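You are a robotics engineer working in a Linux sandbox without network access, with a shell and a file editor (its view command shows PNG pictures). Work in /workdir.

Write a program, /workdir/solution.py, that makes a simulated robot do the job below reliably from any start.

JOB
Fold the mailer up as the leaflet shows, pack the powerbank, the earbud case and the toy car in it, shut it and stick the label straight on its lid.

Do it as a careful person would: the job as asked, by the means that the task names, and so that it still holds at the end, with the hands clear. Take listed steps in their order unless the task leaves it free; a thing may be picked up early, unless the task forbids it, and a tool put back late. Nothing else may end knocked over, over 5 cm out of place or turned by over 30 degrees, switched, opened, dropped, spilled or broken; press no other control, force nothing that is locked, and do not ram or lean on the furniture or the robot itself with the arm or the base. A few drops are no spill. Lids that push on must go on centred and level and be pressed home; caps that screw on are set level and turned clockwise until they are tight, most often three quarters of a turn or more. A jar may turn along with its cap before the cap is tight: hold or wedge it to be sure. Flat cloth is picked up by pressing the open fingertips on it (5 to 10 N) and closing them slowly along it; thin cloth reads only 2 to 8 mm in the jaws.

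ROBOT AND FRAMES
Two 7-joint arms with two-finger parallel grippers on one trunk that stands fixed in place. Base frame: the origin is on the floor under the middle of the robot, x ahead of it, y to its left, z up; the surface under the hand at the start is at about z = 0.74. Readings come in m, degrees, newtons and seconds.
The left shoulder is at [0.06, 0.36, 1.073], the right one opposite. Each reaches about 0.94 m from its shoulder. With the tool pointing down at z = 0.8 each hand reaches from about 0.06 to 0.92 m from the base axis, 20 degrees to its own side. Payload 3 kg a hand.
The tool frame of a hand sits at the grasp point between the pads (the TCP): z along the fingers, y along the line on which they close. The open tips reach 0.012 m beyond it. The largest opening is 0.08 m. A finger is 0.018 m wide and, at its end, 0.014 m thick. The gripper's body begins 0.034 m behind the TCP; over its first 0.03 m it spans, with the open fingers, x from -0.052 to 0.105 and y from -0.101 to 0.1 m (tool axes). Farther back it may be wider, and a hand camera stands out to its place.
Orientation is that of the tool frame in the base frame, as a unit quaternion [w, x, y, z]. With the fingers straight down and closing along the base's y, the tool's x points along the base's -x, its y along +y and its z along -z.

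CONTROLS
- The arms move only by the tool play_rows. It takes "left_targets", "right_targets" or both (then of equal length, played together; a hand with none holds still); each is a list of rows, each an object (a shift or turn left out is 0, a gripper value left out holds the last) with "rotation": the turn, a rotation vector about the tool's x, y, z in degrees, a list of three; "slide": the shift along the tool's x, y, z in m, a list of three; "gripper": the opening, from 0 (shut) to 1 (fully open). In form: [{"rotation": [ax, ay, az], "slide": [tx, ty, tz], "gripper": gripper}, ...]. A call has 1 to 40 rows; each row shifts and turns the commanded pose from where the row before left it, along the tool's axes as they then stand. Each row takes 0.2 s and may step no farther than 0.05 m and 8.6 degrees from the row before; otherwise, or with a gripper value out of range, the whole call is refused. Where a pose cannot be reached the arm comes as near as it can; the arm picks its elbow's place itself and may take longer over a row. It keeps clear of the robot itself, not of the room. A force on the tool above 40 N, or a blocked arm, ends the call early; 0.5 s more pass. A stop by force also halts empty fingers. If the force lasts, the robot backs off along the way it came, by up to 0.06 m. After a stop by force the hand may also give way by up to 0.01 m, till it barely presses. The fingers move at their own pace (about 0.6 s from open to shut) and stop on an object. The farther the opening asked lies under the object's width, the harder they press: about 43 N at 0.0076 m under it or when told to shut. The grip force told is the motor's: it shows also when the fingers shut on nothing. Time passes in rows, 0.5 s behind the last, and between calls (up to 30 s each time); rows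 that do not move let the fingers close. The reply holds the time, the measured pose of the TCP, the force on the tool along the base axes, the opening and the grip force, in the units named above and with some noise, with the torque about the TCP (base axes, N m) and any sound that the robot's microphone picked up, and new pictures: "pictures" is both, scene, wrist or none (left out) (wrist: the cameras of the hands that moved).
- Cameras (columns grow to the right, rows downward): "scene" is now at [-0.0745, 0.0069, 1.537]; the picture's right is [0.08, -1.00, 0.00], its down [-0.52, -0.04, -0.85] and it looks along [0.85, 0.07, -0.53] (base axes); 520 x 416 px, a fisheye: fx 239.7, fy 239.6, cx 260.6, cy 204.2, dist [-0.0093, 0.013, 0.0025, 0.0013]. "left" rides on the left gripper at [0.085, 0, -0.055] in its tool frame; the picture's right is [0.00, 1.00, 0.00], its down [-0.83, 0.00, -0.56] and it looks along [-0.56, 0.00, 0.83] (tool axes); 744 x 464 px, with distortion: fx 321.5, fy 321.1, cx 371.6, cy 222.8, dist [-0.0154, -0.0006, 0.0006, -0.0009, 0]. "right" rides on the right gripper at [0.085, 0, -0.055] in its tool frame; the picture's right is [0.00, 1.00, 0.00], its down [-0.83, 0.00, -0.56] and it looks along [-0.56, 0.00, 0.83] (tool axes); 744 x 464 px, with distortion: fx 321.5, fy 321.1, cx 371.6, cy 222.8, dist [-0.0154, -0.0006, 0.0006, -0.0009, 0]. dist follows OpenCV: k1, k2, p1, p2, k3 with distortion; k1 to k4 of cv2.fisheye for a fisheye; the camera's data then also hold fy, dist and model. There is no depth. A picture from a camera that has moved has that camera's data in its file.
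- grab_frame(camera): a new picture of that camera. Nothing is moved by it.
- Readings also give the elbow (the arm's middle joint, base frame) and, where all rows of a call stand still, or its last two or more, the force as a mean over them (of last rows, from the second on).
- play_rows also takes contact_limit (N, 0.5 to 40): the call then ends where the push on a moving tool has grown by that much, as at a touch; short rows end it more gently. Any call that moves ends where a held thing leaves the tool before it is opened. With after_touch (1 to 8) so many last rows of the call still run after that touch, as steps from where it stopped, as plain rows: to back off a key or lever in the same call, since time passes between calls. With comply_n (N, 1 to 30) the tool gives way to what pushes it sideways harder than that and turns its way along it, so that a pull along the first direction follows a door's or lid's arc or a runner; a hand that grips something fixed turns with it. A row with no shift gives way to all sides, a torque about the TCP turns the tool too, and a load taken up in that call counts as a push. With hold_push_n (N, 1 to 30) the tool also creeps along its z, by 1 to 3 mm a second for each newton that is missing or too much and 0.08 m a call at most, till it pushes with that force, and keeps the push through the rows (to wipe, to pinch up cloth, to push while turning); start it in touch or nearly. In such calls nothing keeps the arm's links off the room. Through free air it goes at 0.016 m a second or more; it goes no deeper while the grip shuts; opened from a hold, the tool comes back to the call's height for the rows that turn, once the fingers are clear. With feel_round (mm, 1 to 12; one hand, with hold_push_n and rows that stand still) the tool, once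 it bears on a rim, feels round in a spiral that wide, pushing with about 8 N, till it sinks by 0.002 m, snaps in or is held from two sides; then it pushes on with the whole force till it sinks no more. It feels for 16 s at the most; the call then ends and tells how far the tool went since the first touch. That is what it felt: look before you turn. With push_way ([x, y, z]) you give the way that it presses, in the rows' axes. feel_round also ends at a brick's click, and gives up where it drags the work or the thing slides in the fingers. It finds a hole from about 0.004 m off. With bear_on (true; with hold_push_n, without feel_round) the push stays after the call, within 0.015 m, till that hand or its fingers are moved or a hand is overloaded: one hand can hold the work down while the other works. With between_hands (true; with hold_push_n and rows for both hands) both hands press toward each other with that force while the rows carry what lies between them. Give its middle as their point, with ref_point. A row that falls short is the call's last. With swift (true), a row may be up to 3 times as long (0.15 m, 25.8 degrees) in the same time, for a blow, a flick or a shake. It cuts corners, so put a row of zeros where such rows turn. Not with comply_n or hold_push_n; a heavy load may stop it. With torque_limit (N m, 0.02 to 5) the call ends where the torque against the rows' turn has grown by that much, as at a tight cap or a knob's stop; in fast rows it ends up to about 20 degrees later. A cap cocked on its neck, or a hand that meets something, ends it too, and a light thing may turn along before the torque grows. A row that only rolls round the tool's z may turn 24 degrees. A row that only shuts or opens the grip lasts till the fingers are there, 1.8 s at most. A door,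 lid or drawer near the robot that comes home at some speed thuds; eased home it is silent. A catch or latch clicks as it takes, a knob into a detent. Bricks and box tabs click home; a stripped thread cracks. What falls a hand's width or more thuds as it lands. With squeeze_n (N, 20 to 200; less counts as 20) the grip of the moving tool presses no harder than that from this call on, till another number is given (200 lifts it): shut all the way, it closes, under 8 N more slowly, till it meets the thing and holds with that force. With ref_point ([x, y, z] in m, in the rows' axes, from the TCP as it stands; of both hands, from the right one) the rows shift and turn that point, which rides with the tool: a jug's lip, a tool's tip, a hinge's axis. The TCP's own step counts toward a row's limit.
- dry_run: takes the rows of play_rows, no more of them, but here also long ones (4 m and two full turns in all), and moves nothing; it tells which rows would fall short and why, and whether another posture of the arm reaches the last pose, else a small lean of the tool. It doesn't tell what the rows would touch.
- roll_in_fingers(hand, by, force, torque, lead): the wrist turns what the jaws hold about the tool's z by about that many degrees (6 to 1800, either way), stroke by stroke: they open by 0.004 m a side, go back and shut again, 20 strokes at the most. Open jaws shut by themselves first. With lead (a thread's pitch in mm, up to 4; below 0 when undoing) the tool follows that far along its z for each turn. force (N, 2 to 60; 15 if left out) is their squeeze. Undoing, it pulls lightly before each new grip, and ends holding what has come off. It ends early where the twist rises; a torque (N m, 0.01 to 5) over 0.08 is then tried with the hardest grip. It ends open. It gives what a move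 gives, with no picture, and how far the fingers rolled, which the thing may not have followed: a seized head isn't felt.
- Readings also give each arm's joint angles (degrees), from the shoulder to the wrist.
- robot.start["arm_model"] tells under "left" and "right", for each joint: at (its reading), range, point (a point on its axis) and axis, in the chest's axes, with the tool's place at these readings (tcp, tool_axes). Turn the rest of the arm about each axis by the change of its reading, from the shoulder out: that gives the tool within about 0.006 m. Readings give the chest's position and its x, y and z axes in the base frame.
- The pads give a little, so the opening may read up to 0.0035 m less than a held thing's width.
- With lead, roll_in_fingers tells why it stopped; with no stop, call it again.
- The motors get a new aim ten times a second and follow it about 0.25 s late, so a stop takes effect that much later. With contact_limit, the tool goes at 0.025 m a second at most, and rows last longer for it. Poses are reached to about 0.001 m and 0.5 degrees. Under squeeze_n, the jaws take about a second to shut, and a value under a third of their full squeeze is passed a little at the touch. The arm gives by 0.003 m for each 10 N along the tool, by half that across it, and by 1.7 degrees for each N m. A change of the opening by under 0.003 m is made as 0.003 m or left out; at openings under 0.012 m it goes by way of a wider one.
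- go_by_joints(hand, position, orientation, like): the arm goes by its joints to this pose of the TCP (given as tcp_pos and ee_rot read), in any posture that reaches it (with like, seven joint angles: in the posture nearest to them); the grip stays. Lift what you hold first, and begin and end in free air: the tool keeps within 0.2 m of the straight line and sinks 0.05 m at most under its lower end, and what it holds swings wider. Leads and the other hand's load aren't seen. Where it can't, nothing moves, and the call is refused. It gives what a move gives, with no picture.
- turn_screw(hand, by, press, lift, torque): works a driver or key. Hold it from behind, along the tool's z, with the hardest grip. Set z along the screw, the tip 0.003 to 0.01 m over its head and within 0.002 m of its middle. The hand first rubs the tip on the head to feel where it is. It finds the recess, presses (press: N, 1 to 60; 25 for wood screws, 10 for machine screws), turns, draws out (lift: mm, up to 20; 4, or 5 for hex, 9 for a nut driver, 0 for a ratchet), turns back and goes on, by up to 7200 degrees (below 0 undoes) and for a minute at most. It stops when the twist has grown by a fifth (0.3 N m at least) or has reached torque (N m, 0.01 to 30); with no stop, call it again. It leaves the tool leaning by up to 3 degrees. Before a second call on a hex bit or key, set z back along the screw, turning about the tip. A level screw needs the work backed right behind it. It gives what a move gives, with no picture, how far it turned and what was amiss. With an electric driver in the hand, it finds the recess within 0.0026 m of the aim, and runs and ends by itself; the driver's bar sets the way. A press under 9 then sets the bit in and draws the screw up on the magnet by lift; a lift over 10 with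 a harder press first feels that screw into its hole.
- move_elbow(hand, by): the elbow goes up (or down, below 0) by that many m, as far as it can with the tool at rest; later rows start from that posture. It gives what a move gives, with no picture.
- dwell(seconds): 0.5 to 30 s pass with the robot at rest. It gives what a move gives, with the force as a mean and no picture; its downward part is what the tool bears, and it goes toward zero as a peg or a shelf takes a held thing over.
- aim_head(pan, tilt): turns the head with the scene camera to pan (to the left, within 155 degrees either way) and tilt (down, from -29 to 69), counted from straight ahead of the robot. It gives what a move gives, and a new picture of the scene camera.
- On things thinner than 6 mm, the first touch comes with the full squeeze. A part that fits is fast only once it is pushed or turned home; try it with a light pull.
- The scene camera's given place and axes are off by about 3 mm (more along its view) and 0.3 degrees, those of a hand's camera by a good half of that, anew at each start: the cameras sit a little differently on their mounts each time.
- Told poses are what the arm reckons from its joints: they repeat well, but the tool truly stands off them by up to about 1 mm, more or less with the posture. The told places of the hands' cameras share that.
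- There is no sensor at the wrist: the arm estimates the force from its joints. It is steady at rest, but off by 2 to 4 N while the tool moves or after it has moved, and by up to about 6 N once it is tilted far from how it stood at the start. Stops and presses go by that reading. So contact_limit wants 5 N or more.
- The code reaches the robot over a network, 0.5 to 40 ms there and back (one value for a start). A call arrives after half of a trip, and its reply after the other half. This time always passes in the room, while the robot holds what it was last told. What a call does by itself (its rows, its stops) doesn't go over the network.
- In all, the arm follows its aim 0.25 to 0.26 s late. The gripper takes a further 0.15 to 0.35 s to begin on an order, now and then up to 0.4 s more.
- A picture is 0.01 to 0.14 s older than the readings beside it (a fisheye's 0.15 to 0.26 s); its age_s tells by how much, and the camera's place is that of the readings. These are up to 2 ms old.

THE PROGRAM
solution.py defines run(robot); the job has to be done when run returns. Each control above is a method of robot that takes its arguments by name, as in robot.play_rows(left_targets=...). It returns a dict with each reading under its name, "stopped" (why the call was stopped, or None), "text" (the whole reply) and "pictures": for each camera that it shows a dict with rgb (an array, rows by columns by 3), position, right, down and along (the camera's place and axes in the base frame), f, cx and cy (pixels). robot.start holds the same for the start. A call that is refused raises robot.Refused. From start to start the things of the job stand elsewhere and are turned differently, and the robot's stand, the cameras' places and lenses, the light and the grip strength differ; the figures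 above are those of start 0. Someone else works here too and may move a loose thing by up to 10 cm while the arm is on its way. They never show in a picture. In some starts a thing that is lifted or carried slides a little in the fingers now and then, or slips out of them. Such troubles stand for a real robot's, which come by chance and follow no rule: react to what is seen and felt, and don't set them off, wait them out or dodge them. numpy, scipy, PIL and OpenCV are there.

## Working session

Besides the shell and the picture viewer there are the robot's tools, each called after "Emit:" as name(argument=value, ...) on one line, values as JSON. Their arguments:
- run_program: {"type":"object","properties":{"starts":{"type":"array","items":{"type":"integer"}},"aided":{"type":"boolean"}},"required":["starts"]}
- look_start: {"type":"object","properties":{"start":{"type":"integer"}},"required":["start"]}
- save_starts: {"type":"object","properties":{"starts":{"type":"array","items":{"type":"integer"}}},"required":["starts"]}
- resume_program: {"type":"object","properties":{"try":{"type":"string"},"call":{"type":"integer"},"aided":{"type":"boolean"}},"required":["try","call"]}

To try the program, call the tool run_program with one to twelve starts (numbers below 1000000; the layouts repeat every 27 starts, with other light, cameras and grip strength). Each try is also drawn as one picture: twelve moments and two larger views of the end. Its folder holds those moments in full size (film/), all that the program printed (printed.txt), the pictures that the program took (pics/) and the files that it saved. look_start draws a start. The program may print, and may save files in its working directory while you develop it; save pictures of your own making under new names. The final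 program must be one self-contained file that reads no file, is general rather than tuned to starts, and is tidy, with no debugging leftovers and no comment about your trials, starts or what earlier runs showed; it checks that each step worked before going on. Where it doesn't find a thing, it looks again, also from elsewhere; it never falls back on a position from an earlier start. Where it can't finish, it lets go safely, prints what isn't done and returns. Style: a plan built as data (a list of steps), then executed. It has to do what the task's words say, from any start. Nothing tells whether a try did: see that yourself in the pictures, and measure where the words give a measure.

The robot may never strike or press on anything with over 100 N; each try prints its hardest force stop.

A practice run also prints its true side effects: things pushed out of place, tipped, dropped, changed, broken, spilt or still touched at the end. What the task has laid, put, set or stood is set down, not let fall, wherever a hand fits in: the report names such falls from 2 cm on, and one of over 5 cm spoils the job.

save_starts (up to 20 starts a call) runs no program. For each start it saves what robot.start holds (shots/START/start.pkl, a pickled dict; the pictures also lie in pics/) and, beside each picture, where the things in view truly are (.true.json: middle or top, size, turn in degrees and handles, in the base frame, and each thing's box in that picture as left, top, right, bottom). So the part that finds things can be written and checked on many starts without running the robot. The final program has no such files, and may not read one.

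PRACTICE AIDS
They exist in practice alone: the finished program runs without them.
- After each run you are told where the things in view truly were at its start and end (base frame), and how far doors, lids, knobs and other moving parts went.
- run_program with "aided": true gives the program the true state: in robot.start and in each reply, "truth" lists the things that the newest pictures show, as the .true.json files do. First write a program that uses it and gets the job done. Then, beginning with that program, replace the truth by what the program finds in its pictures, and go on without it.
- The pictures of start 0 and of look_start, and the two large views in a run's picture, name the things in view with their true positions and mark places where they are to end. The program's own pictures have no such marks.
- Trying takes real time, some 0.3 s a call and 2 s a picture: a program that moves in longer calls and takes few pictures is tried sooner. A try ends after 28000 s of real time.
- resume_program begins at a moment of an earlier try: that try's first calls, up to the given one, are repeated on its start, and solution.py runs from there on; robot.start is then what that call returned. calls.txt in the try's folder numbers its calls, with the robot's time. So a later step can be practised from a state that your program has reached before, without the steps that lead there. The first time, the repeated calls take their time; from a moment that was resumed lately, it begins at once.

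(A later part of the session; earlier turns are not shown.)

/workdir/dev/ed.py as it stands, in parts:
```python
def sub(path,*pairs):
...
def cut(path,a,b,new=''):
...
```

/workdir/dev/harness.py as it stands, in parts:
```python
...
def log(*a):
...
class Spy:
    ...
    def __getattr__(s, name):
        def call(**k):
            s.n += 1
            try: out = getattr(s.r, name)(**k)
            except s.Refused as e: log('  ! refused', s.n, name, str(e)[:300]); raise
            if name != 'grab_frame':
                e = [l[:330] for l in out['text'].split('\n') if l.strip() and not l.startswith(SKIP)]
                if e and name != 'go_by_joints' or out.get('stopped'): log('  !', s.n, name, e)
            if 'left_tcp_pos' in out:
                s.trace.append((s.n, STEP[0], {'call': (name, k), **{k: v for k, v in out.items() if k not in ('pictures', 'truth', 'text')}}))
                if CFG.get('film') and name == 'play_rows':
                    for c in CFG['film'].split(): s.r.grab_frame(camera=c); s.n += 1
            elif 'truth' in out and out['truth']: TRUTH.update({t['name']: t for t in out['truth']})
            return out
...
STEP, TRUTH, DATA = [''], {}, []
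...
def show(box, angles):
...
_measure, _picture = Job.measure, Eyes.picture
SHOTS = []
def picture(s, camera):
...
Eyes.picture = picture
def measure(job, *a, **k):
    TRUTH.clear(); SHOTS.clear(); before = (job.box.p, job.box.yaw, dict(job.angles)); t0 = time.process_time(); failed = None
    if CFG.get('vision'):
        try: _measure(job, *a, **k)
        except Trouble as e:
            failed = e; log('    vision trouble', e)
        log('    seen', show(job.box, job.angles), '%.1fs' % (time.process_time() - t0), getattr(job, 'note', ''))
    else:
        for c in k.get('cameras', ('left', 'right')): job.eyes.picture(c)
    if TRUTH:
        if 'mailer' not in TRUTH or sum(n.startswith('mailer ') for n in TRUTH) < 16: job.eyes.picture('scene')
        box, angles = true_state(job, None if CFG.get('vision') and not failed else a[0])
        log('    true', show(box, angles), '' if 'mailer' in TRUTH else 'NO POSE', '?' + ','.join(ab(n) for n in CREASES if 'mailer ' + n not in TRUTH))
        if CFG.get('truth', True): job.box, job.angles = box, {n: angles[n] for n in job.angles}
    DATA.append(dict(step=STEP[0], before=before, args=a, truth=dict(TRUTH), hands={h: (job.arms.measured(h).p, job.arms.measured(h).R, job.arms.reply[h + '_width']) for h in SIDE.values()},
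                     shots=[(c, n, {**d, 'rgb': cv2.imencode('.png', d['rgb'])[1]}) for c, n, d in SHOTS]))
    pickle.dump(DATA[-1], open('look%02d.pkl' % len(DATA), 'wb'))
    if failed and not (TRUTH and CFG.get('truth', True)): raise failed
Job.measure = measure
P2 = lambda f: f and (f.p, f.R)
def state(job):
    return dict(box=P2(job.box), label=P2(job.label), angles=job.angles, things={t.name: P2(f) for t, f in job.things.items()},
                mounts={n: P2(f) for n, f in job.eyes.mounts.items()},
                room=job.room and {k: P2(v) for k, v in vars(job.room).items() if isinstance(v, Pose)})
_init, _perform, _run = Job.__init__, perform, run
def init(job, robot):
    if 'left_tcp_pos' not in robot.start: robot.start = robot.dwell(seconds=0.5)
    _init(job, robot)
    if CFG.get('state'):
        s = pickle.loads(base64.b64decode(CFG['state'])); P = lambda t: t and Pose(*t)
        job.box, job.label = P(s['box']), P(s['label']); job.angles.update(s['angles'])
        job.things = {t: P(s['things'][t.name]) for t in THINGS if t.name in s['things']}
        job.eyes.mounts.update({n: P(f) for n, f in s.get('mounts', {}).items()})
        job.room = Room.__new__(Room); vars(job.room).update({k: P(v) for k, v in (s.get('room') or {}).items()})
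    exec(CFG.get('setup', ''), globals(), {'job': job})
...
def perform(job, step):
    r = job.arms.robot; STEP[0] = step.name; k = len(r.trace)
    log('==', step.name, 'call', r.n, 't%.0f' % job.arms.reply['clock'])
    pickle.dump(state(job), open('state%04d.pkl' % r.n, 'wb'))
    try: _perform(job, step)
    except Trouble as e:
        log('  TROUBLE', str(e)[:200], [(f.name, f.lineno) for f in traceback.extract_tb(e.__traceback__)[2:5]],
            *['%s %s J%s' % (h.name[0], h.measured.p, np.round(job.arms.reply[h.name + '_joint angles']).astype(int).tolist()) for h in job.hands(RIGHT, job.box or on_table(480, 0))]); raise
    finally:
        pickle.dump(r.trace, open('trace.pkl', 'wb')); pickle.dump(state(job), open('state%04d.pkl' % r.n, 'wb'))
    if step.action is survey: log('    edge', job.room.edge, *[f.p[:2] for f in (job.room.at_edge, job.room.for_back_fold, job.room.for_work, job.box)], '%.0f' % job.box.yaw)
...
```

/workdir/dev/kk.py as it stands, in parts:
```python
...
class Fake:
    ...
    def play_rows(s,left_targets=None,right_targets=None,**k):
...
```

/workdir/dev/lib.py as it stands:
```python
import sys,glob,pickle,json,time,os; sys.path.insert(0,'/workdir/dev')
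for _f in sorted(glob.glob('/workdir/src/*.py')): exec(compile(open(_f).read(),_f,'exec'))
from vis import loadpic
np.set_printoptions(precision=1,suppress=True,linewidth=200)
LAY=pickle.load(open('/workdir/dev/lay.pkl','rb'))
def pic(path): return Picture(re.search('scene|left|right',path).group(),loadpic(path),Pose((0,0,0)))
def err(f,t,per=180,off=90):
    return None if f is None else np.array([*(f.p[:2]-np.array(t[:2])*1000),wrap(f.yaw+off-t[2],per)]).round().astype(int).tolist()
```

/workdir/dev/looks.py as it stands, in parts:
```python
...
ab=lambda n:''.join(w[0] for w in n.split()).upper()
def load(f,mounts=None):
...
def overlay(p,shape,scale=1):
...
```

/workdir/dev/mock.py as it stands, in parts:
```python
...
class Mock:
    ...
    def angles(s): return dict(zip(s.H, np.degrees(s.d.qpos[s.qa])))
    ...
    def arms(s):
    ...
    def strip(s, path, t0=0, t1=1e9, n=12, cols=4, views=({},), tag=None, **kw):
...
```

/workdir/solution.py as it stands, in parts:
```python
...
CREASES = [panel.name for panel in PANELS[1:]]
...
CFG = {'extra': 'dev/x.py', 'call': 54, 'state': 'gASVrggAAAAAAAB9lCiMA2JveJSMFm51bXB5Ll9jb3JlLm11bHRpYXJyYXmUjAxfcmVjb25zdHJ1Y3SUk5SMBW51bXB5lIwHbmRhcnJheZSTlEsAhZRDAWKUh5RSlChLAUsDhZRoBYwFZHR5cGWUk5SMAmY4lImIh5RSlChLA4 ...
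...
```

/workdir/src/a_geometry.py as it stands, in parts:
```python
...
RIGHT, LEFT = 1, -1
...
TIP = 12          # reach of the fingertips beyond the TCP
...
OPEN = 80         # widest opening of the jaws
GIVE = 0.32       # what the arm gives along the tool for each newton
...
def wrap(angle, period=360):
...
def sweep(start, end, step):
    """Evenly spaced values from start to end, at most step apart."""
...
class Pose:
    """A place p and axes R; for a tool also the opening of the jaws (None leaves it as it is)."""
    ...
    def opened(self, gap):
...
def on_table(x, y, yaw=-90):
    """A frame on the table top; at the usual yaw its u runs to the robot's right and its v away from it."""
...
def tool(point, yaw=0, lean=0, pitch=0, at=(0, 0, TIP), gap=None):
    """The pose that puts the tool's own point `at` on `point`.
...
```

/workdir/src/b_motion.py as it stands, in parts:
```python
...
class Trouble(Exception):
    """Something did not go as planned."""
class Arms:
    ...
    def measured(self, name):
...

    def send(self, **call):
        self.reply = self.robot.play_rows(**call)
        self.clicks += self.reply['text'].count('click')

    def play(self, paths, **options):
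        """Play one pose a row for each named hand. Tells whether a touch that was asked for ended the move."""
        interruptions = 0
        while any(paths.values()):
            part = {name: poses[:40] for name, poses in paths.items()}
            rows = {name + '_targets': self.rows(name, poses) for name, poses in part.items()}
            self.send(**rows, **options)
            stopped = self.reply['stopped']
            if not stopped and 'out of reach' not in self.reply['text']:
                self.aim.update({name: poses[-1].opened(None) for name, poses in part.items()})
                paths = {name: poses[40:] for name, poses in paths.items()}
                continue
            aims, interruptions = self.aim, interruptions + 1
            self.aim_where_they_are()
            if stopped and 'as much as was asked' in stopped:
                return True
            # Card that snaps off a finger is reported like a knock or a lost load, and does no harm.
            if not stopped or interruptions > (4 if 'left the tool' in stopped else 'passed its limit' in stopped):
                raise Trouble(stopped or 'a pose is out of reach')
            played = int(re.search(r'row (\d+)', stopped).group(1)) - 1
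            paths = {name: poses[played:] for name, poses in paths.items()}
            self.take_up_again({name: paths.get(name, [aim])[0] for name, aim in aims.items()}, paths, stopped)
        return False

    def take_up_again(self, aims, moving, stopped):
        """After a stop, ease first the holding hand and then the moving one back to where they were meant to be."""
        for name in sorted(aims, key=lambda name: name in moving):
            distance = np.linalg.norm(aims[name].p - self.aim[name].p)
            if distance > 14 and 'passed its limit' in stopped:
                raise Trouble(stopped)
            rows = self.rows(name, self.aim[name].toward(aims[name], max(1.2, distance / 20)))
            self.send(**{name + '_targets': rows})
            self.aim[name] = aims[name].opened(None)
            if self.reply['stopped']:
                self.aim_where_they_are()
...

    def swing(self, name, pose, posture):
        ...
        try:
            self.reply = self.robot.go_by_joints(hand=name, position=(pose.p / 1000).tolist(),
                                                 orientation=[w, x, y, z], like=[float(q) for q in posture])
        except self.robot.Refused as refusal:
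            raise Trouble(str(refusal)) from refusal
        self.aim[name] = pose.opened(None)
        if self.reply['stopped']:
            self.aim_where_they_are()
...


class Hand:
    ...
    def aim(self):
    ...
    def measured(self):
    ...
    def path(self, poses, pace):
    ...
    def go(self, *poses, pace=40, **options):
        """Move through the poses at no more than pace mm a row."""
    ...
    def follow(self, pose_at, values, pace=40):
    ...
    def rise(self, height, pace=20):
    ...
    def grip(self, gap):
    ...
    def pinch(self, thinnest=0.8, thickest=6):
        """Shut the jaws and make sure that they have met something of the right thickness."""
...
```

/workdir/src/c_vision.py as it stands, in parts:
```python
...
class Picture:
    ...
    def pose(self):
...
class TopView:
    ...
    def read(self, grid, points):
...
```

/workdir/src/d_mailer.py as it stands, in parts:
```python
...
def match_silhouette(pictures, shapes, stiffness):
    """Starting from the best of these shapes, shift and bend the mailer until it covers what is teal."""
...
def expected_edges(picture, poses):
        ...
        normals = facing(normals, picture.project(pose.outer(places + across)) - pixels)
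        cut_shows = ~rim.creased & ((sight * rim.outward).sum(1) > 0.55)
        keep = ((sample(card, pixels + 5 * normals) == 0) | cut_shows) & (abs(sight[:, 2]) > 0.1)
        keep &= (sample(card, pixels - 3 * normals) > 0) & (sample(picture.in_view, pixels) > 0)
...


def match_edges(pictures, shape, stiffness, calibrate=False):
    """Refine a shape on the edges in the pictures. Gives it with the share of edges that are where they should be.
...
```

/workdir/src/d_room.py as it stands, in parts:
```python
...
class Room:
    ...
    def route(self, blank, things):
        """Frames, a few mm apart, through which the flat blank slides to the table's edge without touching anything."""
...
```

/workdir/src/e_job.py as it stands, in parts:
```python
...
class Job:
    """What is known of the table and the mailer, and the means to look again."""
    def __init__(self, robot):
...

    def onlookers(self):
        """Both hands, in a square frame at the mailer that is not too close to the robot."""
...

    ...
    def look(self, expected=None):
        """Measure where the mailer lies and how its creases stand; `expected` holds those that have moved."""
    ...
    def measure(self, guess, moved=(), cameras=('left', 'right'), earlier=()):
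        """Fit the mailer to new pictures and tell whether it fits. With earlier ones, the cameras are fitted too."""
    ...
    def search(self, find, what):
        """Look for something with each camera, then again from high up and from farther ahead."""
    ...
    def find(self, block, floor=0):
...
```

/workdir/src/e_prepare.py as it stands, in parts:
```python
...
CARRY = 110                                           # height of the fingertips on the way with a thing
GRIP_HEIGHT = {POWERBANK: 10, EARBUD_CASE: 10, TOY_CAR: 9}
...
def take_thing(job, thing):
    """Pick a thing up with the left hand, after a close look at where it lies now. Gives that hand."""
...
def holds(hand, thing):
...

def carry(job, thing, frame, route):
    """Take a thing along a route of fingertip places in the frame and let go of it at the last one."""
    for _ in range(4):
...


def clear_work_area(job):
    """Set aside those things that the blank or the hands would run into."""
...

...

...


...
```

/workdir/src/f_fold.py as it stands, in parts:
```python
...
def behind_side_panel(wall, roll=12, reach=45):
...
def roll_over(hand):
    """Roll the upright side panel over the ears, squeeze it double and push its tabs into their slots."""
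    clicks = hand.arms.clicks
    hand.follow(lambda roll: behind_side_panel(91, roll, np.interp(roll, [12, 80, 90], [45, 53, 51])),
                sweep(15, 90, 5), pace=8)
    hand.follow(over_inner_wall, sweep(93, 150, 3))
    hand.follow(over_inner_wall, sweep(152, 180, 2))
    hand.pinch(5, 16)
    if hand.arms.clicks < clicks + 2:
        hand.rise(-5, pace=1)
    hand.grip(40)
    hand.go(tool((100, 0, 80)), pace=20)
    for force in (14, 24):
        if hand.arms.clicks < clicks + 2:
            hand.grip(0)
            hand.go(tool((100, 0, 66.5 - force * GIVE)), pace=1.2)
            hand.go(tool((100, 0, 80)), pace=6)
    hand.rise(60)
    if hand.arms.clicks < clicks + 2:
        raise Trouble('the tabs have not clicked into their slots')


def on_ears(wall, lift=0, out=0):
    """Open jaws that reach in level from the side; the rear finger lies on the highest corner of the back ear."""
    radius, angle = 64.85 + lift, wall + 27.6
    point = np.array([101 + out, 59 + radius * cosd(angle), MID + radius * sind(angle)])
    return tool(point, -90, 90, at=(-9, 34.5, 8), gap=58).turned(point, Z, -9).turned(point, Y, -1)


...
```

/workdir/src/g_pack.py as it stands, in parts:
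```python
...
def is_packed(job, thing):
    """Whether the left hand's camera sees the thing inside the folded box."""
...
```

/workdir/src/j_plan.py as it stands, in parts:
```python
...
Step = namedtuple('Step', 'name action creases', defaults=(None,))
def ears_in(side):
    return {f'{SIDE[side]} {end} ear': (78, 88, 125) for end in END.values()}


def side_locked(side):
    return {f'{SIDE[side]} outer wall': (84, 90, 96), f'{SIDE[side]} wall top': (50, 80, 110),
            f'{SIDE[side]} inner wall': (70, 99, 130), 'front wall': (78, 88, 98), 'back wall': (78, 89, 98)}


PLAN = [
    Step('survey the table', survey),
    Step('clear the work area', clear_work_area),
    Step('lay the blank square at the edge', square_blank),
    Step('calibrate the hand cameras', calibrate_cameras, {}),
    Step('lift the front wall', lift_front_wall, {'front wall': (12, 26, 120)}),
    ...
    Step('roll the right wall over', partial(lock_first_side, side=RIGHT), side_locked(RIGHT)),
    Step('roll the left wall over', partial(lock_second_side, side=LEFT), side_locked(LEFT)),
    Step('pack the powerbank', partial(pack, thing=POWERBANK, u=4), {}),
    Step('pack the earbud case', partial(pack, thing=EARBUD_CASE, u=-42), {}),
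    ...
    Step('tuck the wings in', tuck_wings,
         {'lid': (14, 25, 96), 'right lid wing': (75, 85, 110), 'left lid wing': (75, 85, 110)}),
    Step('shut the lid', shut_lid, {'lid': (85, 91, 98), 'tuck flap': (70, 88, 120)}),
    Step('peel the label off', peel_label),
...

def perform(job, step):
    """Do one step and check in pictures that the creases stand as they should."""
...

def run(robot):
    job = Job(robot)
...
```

```bash
cd /workdir && cat > dev/t.py <<'E'
from looks import *
ims=[]
for f,box in [('054_start4/look10',(120,340,270,490)),('053_start19/look10',(130,350,230,510))]:
    d=load('/workdir/runs/'+f+'.pkl'); s=match_silhouette(d['pics'],d['shapes'],d['stiff'])
    r,q=match_edges(d['pics'],s,d['stiff']); print(q,s,r,sep='\n'); y0,y1,x0,x1=box; k=2
    for p in d['pics'][:2-bool(ims)]:
        im=overlay(p,r,k)[int(y0*k):int(y1*k),int(x0*k):int(x1*k)]; ims.append(im)
cv2.imwrite('v/a.png',np.hstack(ims)); print([ab(n) for n in CREASES])
E
python3 dev/t.py
```

```text
0.8532494758909853
[529.   -7.  -86.6   0.   94.   87.4  88.4  87.7  89.5  89.5  91.   88.   84.1  89.6  80.5  98.8  84.8  89.6  78.9 100.3]
[527.2  -7.2 -86.3   0.   92.1  84.9  85.3  88.9  89.5  84.4  85.1  88.   84.1  89.1  76.8  98.8  84.8  90.9  76.9 100.3]
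0.8263888888888888
[538.   18.  -90.8   5.   56.   87.9 102.   58.8  89.4 128.    0.    0.    0.    0.    0.    0.    0.    0.    0.    0. ]
[538.6  18.2 -90.2  -0.5  50.1  84.4  98.   57.7  87.3 108.9   0.    0.    0.    0.    0.    0.    0.    0.    0.    0. ]
['B', 'BW', 'RBE', 'LBE', 'FW', 'RFE', 'LFE', 'L', 'TF', 'RLW', 'ROW', 'RWT', 'RIW', 'LLW', 'LOW', 'LWT', 'LIW']
```

View /workdir/v/a.png

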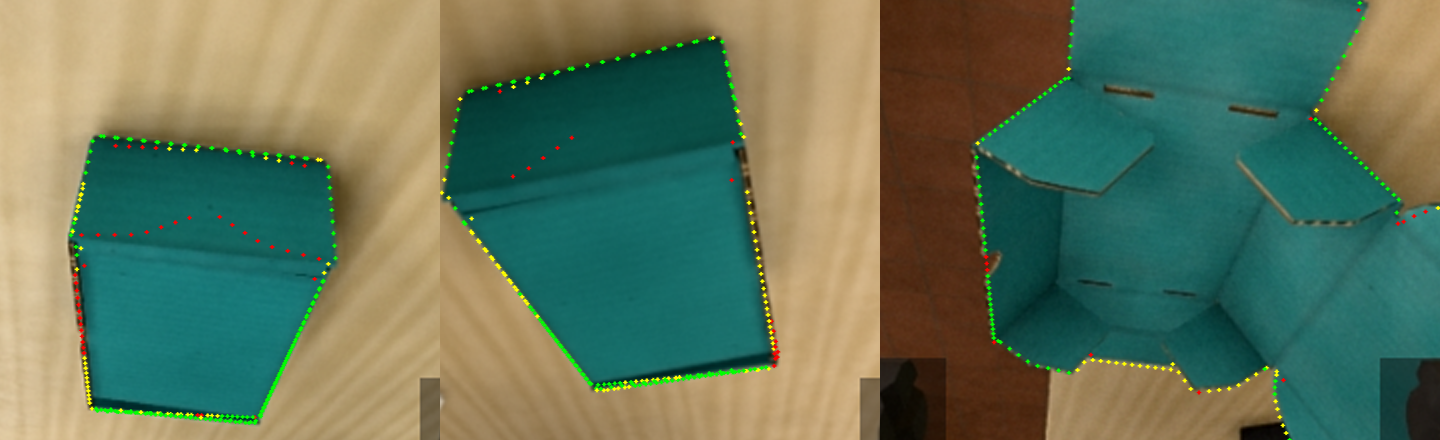

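```bash
cd /workdir && cat > dev/t.py <<'E'
from ed import *
sub('d_mailer.py',"sum(1) > 0.55)","sum(1) > 0.38)","pixels + 5 * normals","pixels + 3 * normals")
cut('j_plan.py','def perform',None,'''def check(job, creases):
    """See in new pictures whether the creases stand as they should."""
    job.limits.update({name: (least, greatest) for name, (least, _, greatest) in creases.items()})
    job.look({name: usual for name, (_, usual, _) in creases.items()})
    for name, (least, _, greatest) in creases.items():
        if not least <= job.angles[name] <= greatest:
            raise Trouble(f'the {name} stands at {job.angles[name]:.0f} degrees')


def perform(job, step):
    """Do one step and check it, up to three times. Gives the last trouble if it never worked."""
    for _ in range(3):
        try:
            step.action(job)
            if step.creases is not None:
                check(job, step.creases)
            return None
        except Trouble as trouble:
            last_trouble = trouble
        job.let_go()
        with suppress(Trouble):
            if job.room:
                check(job, step.creases or {})
            if step.creases:
                return None
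    return last_trouble


def run(robot):
    job = Job(robot)
    for index, step in enumerate(PLAN):
        trouble = perform(job, step)
        if trouble:
            print(f'Gave up ({trouble}). Not done:', '; '.join(step.name for step in PLAN[index:]))
            return
''')
sub('j_plan.py',"    Step('roll the left","    Step('press the right tabs home', partial(press_tabs_home, side=RIGHT, tabs=2)),\n    Step('roll the left",
"    Step('pack the powerbank","    Step('press the left tabs home', partial(press_tabs_home, side=LEFT, tabs=4)),\n    Step('pack the powerbank",
"(78, 88, 125)","(70, 88, 140)",
"'front wall': (78, 88, 98), 'back wall': (78, 89, 98)}","'front wall': (76, 88, 104), 'back wall': (76, 89, 104)}",
"(84, 90, 96)","(82, 90, 98)","(75, 85, 110)","(68, 85, 110)","(85, 91, 98)","(83, 91, 100)")
cut('f_fold.py',"    clicks = hand.arms.clicks\n","def on_ears",'''    clicks = hand.arms.clicks
    hand.follow(lambda roll: behind_side_panel(91, roll, np.interp(roll, [12, 80, 90], [45, 53, 51])),
                sweep(15, 90, 5), pace=8)
    hand.follow(over_inner_wall, sweep(93, 150, 3))
    hand.follow(over_inner_wall, sweep(152, 180, 2))
    hand.pinch(5, 16)
    if hand.arms.clicks == clicks:
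        hand.rise(-5, pace=1)
    hand.grip(40)
    hand.rise(110)


def press_tabs_home(job, side, tabs):
    """Press on the ridge of a rolled wall, harder each time, until so many tabs in all have clicked."""
    hand = job.hand(side)
    for force in (16, 24, 32):
        if job.arms.clicks < tabs:
            hand.go(tool((100, -10, 150), gap=0), tool((100, -10, 85)))
            hand.go(tool((100, -10, 71)), pace=6)
            hand.go(tool((100, -10, 66.5 - force * GIVE)), pace=1.2)
            hand.rise(80, pace=10)
    if job.arms.clicks < tabs:
        raise Trouble('the tabs have not clicked into their slots')


''')
sub('e_job.py','''    def onlookers(self''','''    def let_go(self):
        """Release any card that the jaws hold and back both hands out the way they point."""
        hands = self.hands(RIGHT, on_table(480, 0))
        for hand in hands:
            with suppress(Trouble):
                if 1.5 < hand.width < 20:
                    hand.grip(hand.width + 16)
        for hand in hands:
            with suppress(Trouble):
                hand.go(hand.aim * Pose(-50 * Z), pace=5)

    def onlookers(self''')
sub('b_motion.py','''    def send(self, **call):
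        self.reply = self.robot.play_rows(**call)
''','''    def send(self, control, **arguments):
        try:
            self.reply = control(**arguments)
        except self.robot.Refused as refusal:
            raise Trouble(str(refusal)) from refusal
''',"self.send(**rows","self.send(self.robot.play_rows, **rows","self.send(**{name","self.send(self.robot.play_rows, **{name")
cut('b_motion.py','''        try:
            self.reply = self.robot.go_by_joints''','''        self.aim[name] = pose.opened(None)
        if self''','''        self.send(self.robot.go_by_joints, hand=name, position=(pose.p / 1000).tolist(), orientation=[w, x, y, z],
                  like=[float(angle) for angle in posture])
''')
cut('e_prepare.py','def carry(','def clear_work','''def set_down(hand, thing, point):
    hand.go(tool(point), pace=3, contact_limit=8)
    hand.grip(thing.size[0] + 6)
    hand.go(tool((*point[:2], CARRY)), pace=20)


def carry(job, thing, frame, route):
    """Take a thing along a route of fingertip places in the frame and let go of it at the last one."""
    for _ in range(4):
        hand = take_thing(job, thing)
        source = hand.frame
        try:
            hand.go(tool(route[0][2] * Z), pace=20)
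            hand.frame = frame
            for point in route[:-1]:
                if holds(hand, thing):
                    hand.go(tool(point), pace=30)
        except Trouble:
            hand.frame = source
            hand.go(Pose((*hand.aim.p[:2], CARRY + TIP), hand.aim.R), tool(CARRY * Z), tool(24 * Z), pace=20)
            set_down(hand, thing, (GRIP_HEIGHT[thing] + 1) * Z)
            raise
        if holds(hand, thing):
            set_down(hand, thing, route[-1])
            return
        hand.go(Pose((*hand.aim.p[:2], CARRY), hand.aim.R, OPEN))
        if is_packed(job, thing):
            return
        job.things[thing] = job.find(thing)
    raise Trouble(f'the {thing.name} keeps slipping out of the fingers')


''')
H='/workdir/dev/harness.py'
cut(H,"    if CFG.get('vision'):\n        try: _measure","    else:\n        for c in k",'''    ok = True
    if CFG.get('vision'):
        ok = _measure(job, *a, **k)
        log('    seen', show(job.box, job.angles), 'q%.2f' % SHARE[0], *(['mounts', *[np.r_[m.p, Rotation.from_matrix(m.R).as_rotvec(degrees=True) * 10] for n, m in job.eyes.mounts.items() if n != 'scene']] if 'earlier' in k else []))
''')
sub(H,"def measure(job, *a, **k):\n    TRUTH.clear(); SHOTS.clear();","SHARE, _match = [0], match_edges\ndef match_edges(*a):\n    out = _match(*a); SHARE[0] = out[1]; return out\ndef measure(job, *a, **k):\n    TRUTH.clear(); SHOTS[:] = SHOTS[len(SHOTS) - len(k.get('earlier', ())):];",
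"    if failed and not (TRUTH and CFG.get('truth', True)): raise failed\n","    return ok\n",
"        if 'mailer' not in TRUTH or sum(n.startswith('mailer ') for n in TRUTH) < 16: job.eyes.picture('scene')\n","        if CFG.get('truth', True) and ('mailer' not in TRUTH or sum(n.startswith('mailer ') for n in TRUTH) < 16): job.eyes.picture('scene')\n",
"        log('    true', show(box, angles), '' if 'mailer' in TRUTH else 'NO POSE', '?' + ','.join(ab(n) for n in CREASES if 'mailer ' + n not in TRUTH))\n",
"""        if CFG.get('vision'): log('      err', '%.1f %.1f %.1f' % (*(job.box.p - box.p)[:2], wrap(job.box.yaw - box.yaw)) if 'mailer' in TRUTH else '', *['%s%+.0f' % (ab(n), job.angles[n] - angles[n]) for n in CREASES if abs(job.angles[n] - angles[n]) > 2.5])
        else: log('    true', show(box, angles), '' if 'mailer' in TRUTH else 'NO POSE')
""",
"args=a, truth","args=a, limits=dict(job.limits), mounts={n: P2(f) for n, f in job.eyes.mounts.items()}, truth",
"angles=job.angles, things","angles=job.angles, limits=job.limits, clicks=job.arms.clicks, things",
"job.angles.update(s['angles'])","job.angles.update(s['angles']); job.limits.update(s.get('limits', {})); job.arms.clicks = s.get('clicks', 0)",
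"if e and name != 'go_by_joints' or","if e and name != 'go_by_joints' and e != ['every row is in reach'] or")
cut(H,"    try: _perform(job, step)","def run(robot)",'''    try: return _perform(job, step)
    finally:
        pickle.dump(r.trace, open('trace.pkl', 'wb')); pickle.dump(state(job), open('state%04d.pkl' % r.n, 'wb'))
        if step.action is survey and job.room: log('    edge', job.room.edge, *[f.p[:2] for f in (job.room.at_edge, job.room.for_back_fold, job.room.for_work, job.box)], '%.0f' % job.box.yaw)
_let_go = Job.let_go
def let_go(job):
    e = LAST[0]
    log('  TROUBLE call', job.arms.robot.n, str(e)[:110], [(f.name, f.lineno) for f in traceback.extract_tb(e.__traceback__)[1:4]],
        *['%s %s' % (h.name[0], h.measured.p) for h in job.hands(RIGHT, job.box or on_table(480, 0))]); _let_go(job)
Job.let_go = let_go
LAST = [None]
def _tinit(s, *a): Exception.__init__(s, *a); LAST[0] = s
Trouble.__init__ = _tinit
''')
E
python3 dev/t.py;  python3 dev/looks.py '054_start4' | tail -5;  python3 dev/looks.py '053_start19' | tail -3; ./build vision=1 truth=0
cat > sum <<'E'
#!/usr/bin/env python3
# ./sum [batch] : one block per start with the oddities only
import sys,glob,re,os,numpy as np
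b=sys.argv[1] if sys.argv[1:] else sorted(os.listdir('/workdir/runs'))[-1].split('_')[0]
os.system('date')
for d in sorted(glob.glob(f'/workdir/runs/{b}*')):
    if not os.path.exists(d+'/log.txt'): continue
    L=open(d+'/log.txt').read().split('\n'); step=''; E=[]; Q=[]; out=[]
    for l in L:
        if l.startswith('=='): step=l[3:]
        elif l.startswith('      err'):
            m=re.match(r'\s+err (\S+) (\S+) (\S+)',l)
            if m and m[1][-1].isdigit() and m[1][0] in '-0123456789': E.append([float(x) for x in m.groups()])
        elif l.startswith('    seen'): Q.append(float(re.search(r' q(\d\.\d+)',l)[1])); seen=l
        elif l.strip() and not l.startswith(('    edge','END')) and not l.endswith("['heard: click, click']"):
            l=re.sub(r"the force on the tool |\(the readings are from after the stop\)|; the commanded pose.*?['\"]|play_rows |stopped in ",'',l); out.append(f'  [{step[:22]}] {l.strip()[:230]}')
    E=np.array(E[4:] or [[0,0,0]])
    print('##',d[14:],'|',step,'| err',E.mean(0).round(1)[:2],abs(E).max(0),'q',min(Q or [0]),open(d+'/printed.txt').read()[:90].strip() if os.path.exists(d+'/printed.txt') else ''); print('\n'.join(out)) if out else 0
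E
chmod +x sum
```

```text
054_4:09 tuck the wings in  0.4 0.6 q0.86   0.1  -2.1  -0.7 FW-2 RLW-7 RWT+11 LLW-8 LOW+2 L=26  | 
054_4:10 shut the lid       0.4 0.5 q0.91   0.3  -1.3  -0.3 RLW-5 RWT-4 LLW-4 LWT-4 L=90  | 
054_4:11 lay the label on t 0.2 0.4 q0.95   nan   nan   nan RWT-3 L=90  | 
054_4:12 lay the label on t 0.4 0.6 q0.86   nan   nan   nan L+5 RWT-4 LWT-2 L=97  | 
054_4:13 press the label on 0.4 0.6 q0.88   nan   nan   nan L-6 RWT-4 L=86  | 
053_19:09 fold the right ear 0.3 0.3 q0.86  -0.4   0.4  -0.1 RBE-4 FW+2 RFE-2   | 
053_19:10 fold the left ears 0.4 0.4 q0.82  -0.4   0.2  -0.2 BW-2 RBE-4 LBE+10 FW+2 RFE-2 LFE+10   | 
053_19:11 crease the right w 0.4 0.4 q0.88   0.2   0.7  -0.0 RBE-4 LBE-2 RFE-4 ROW-3 RWT+4   | 
```

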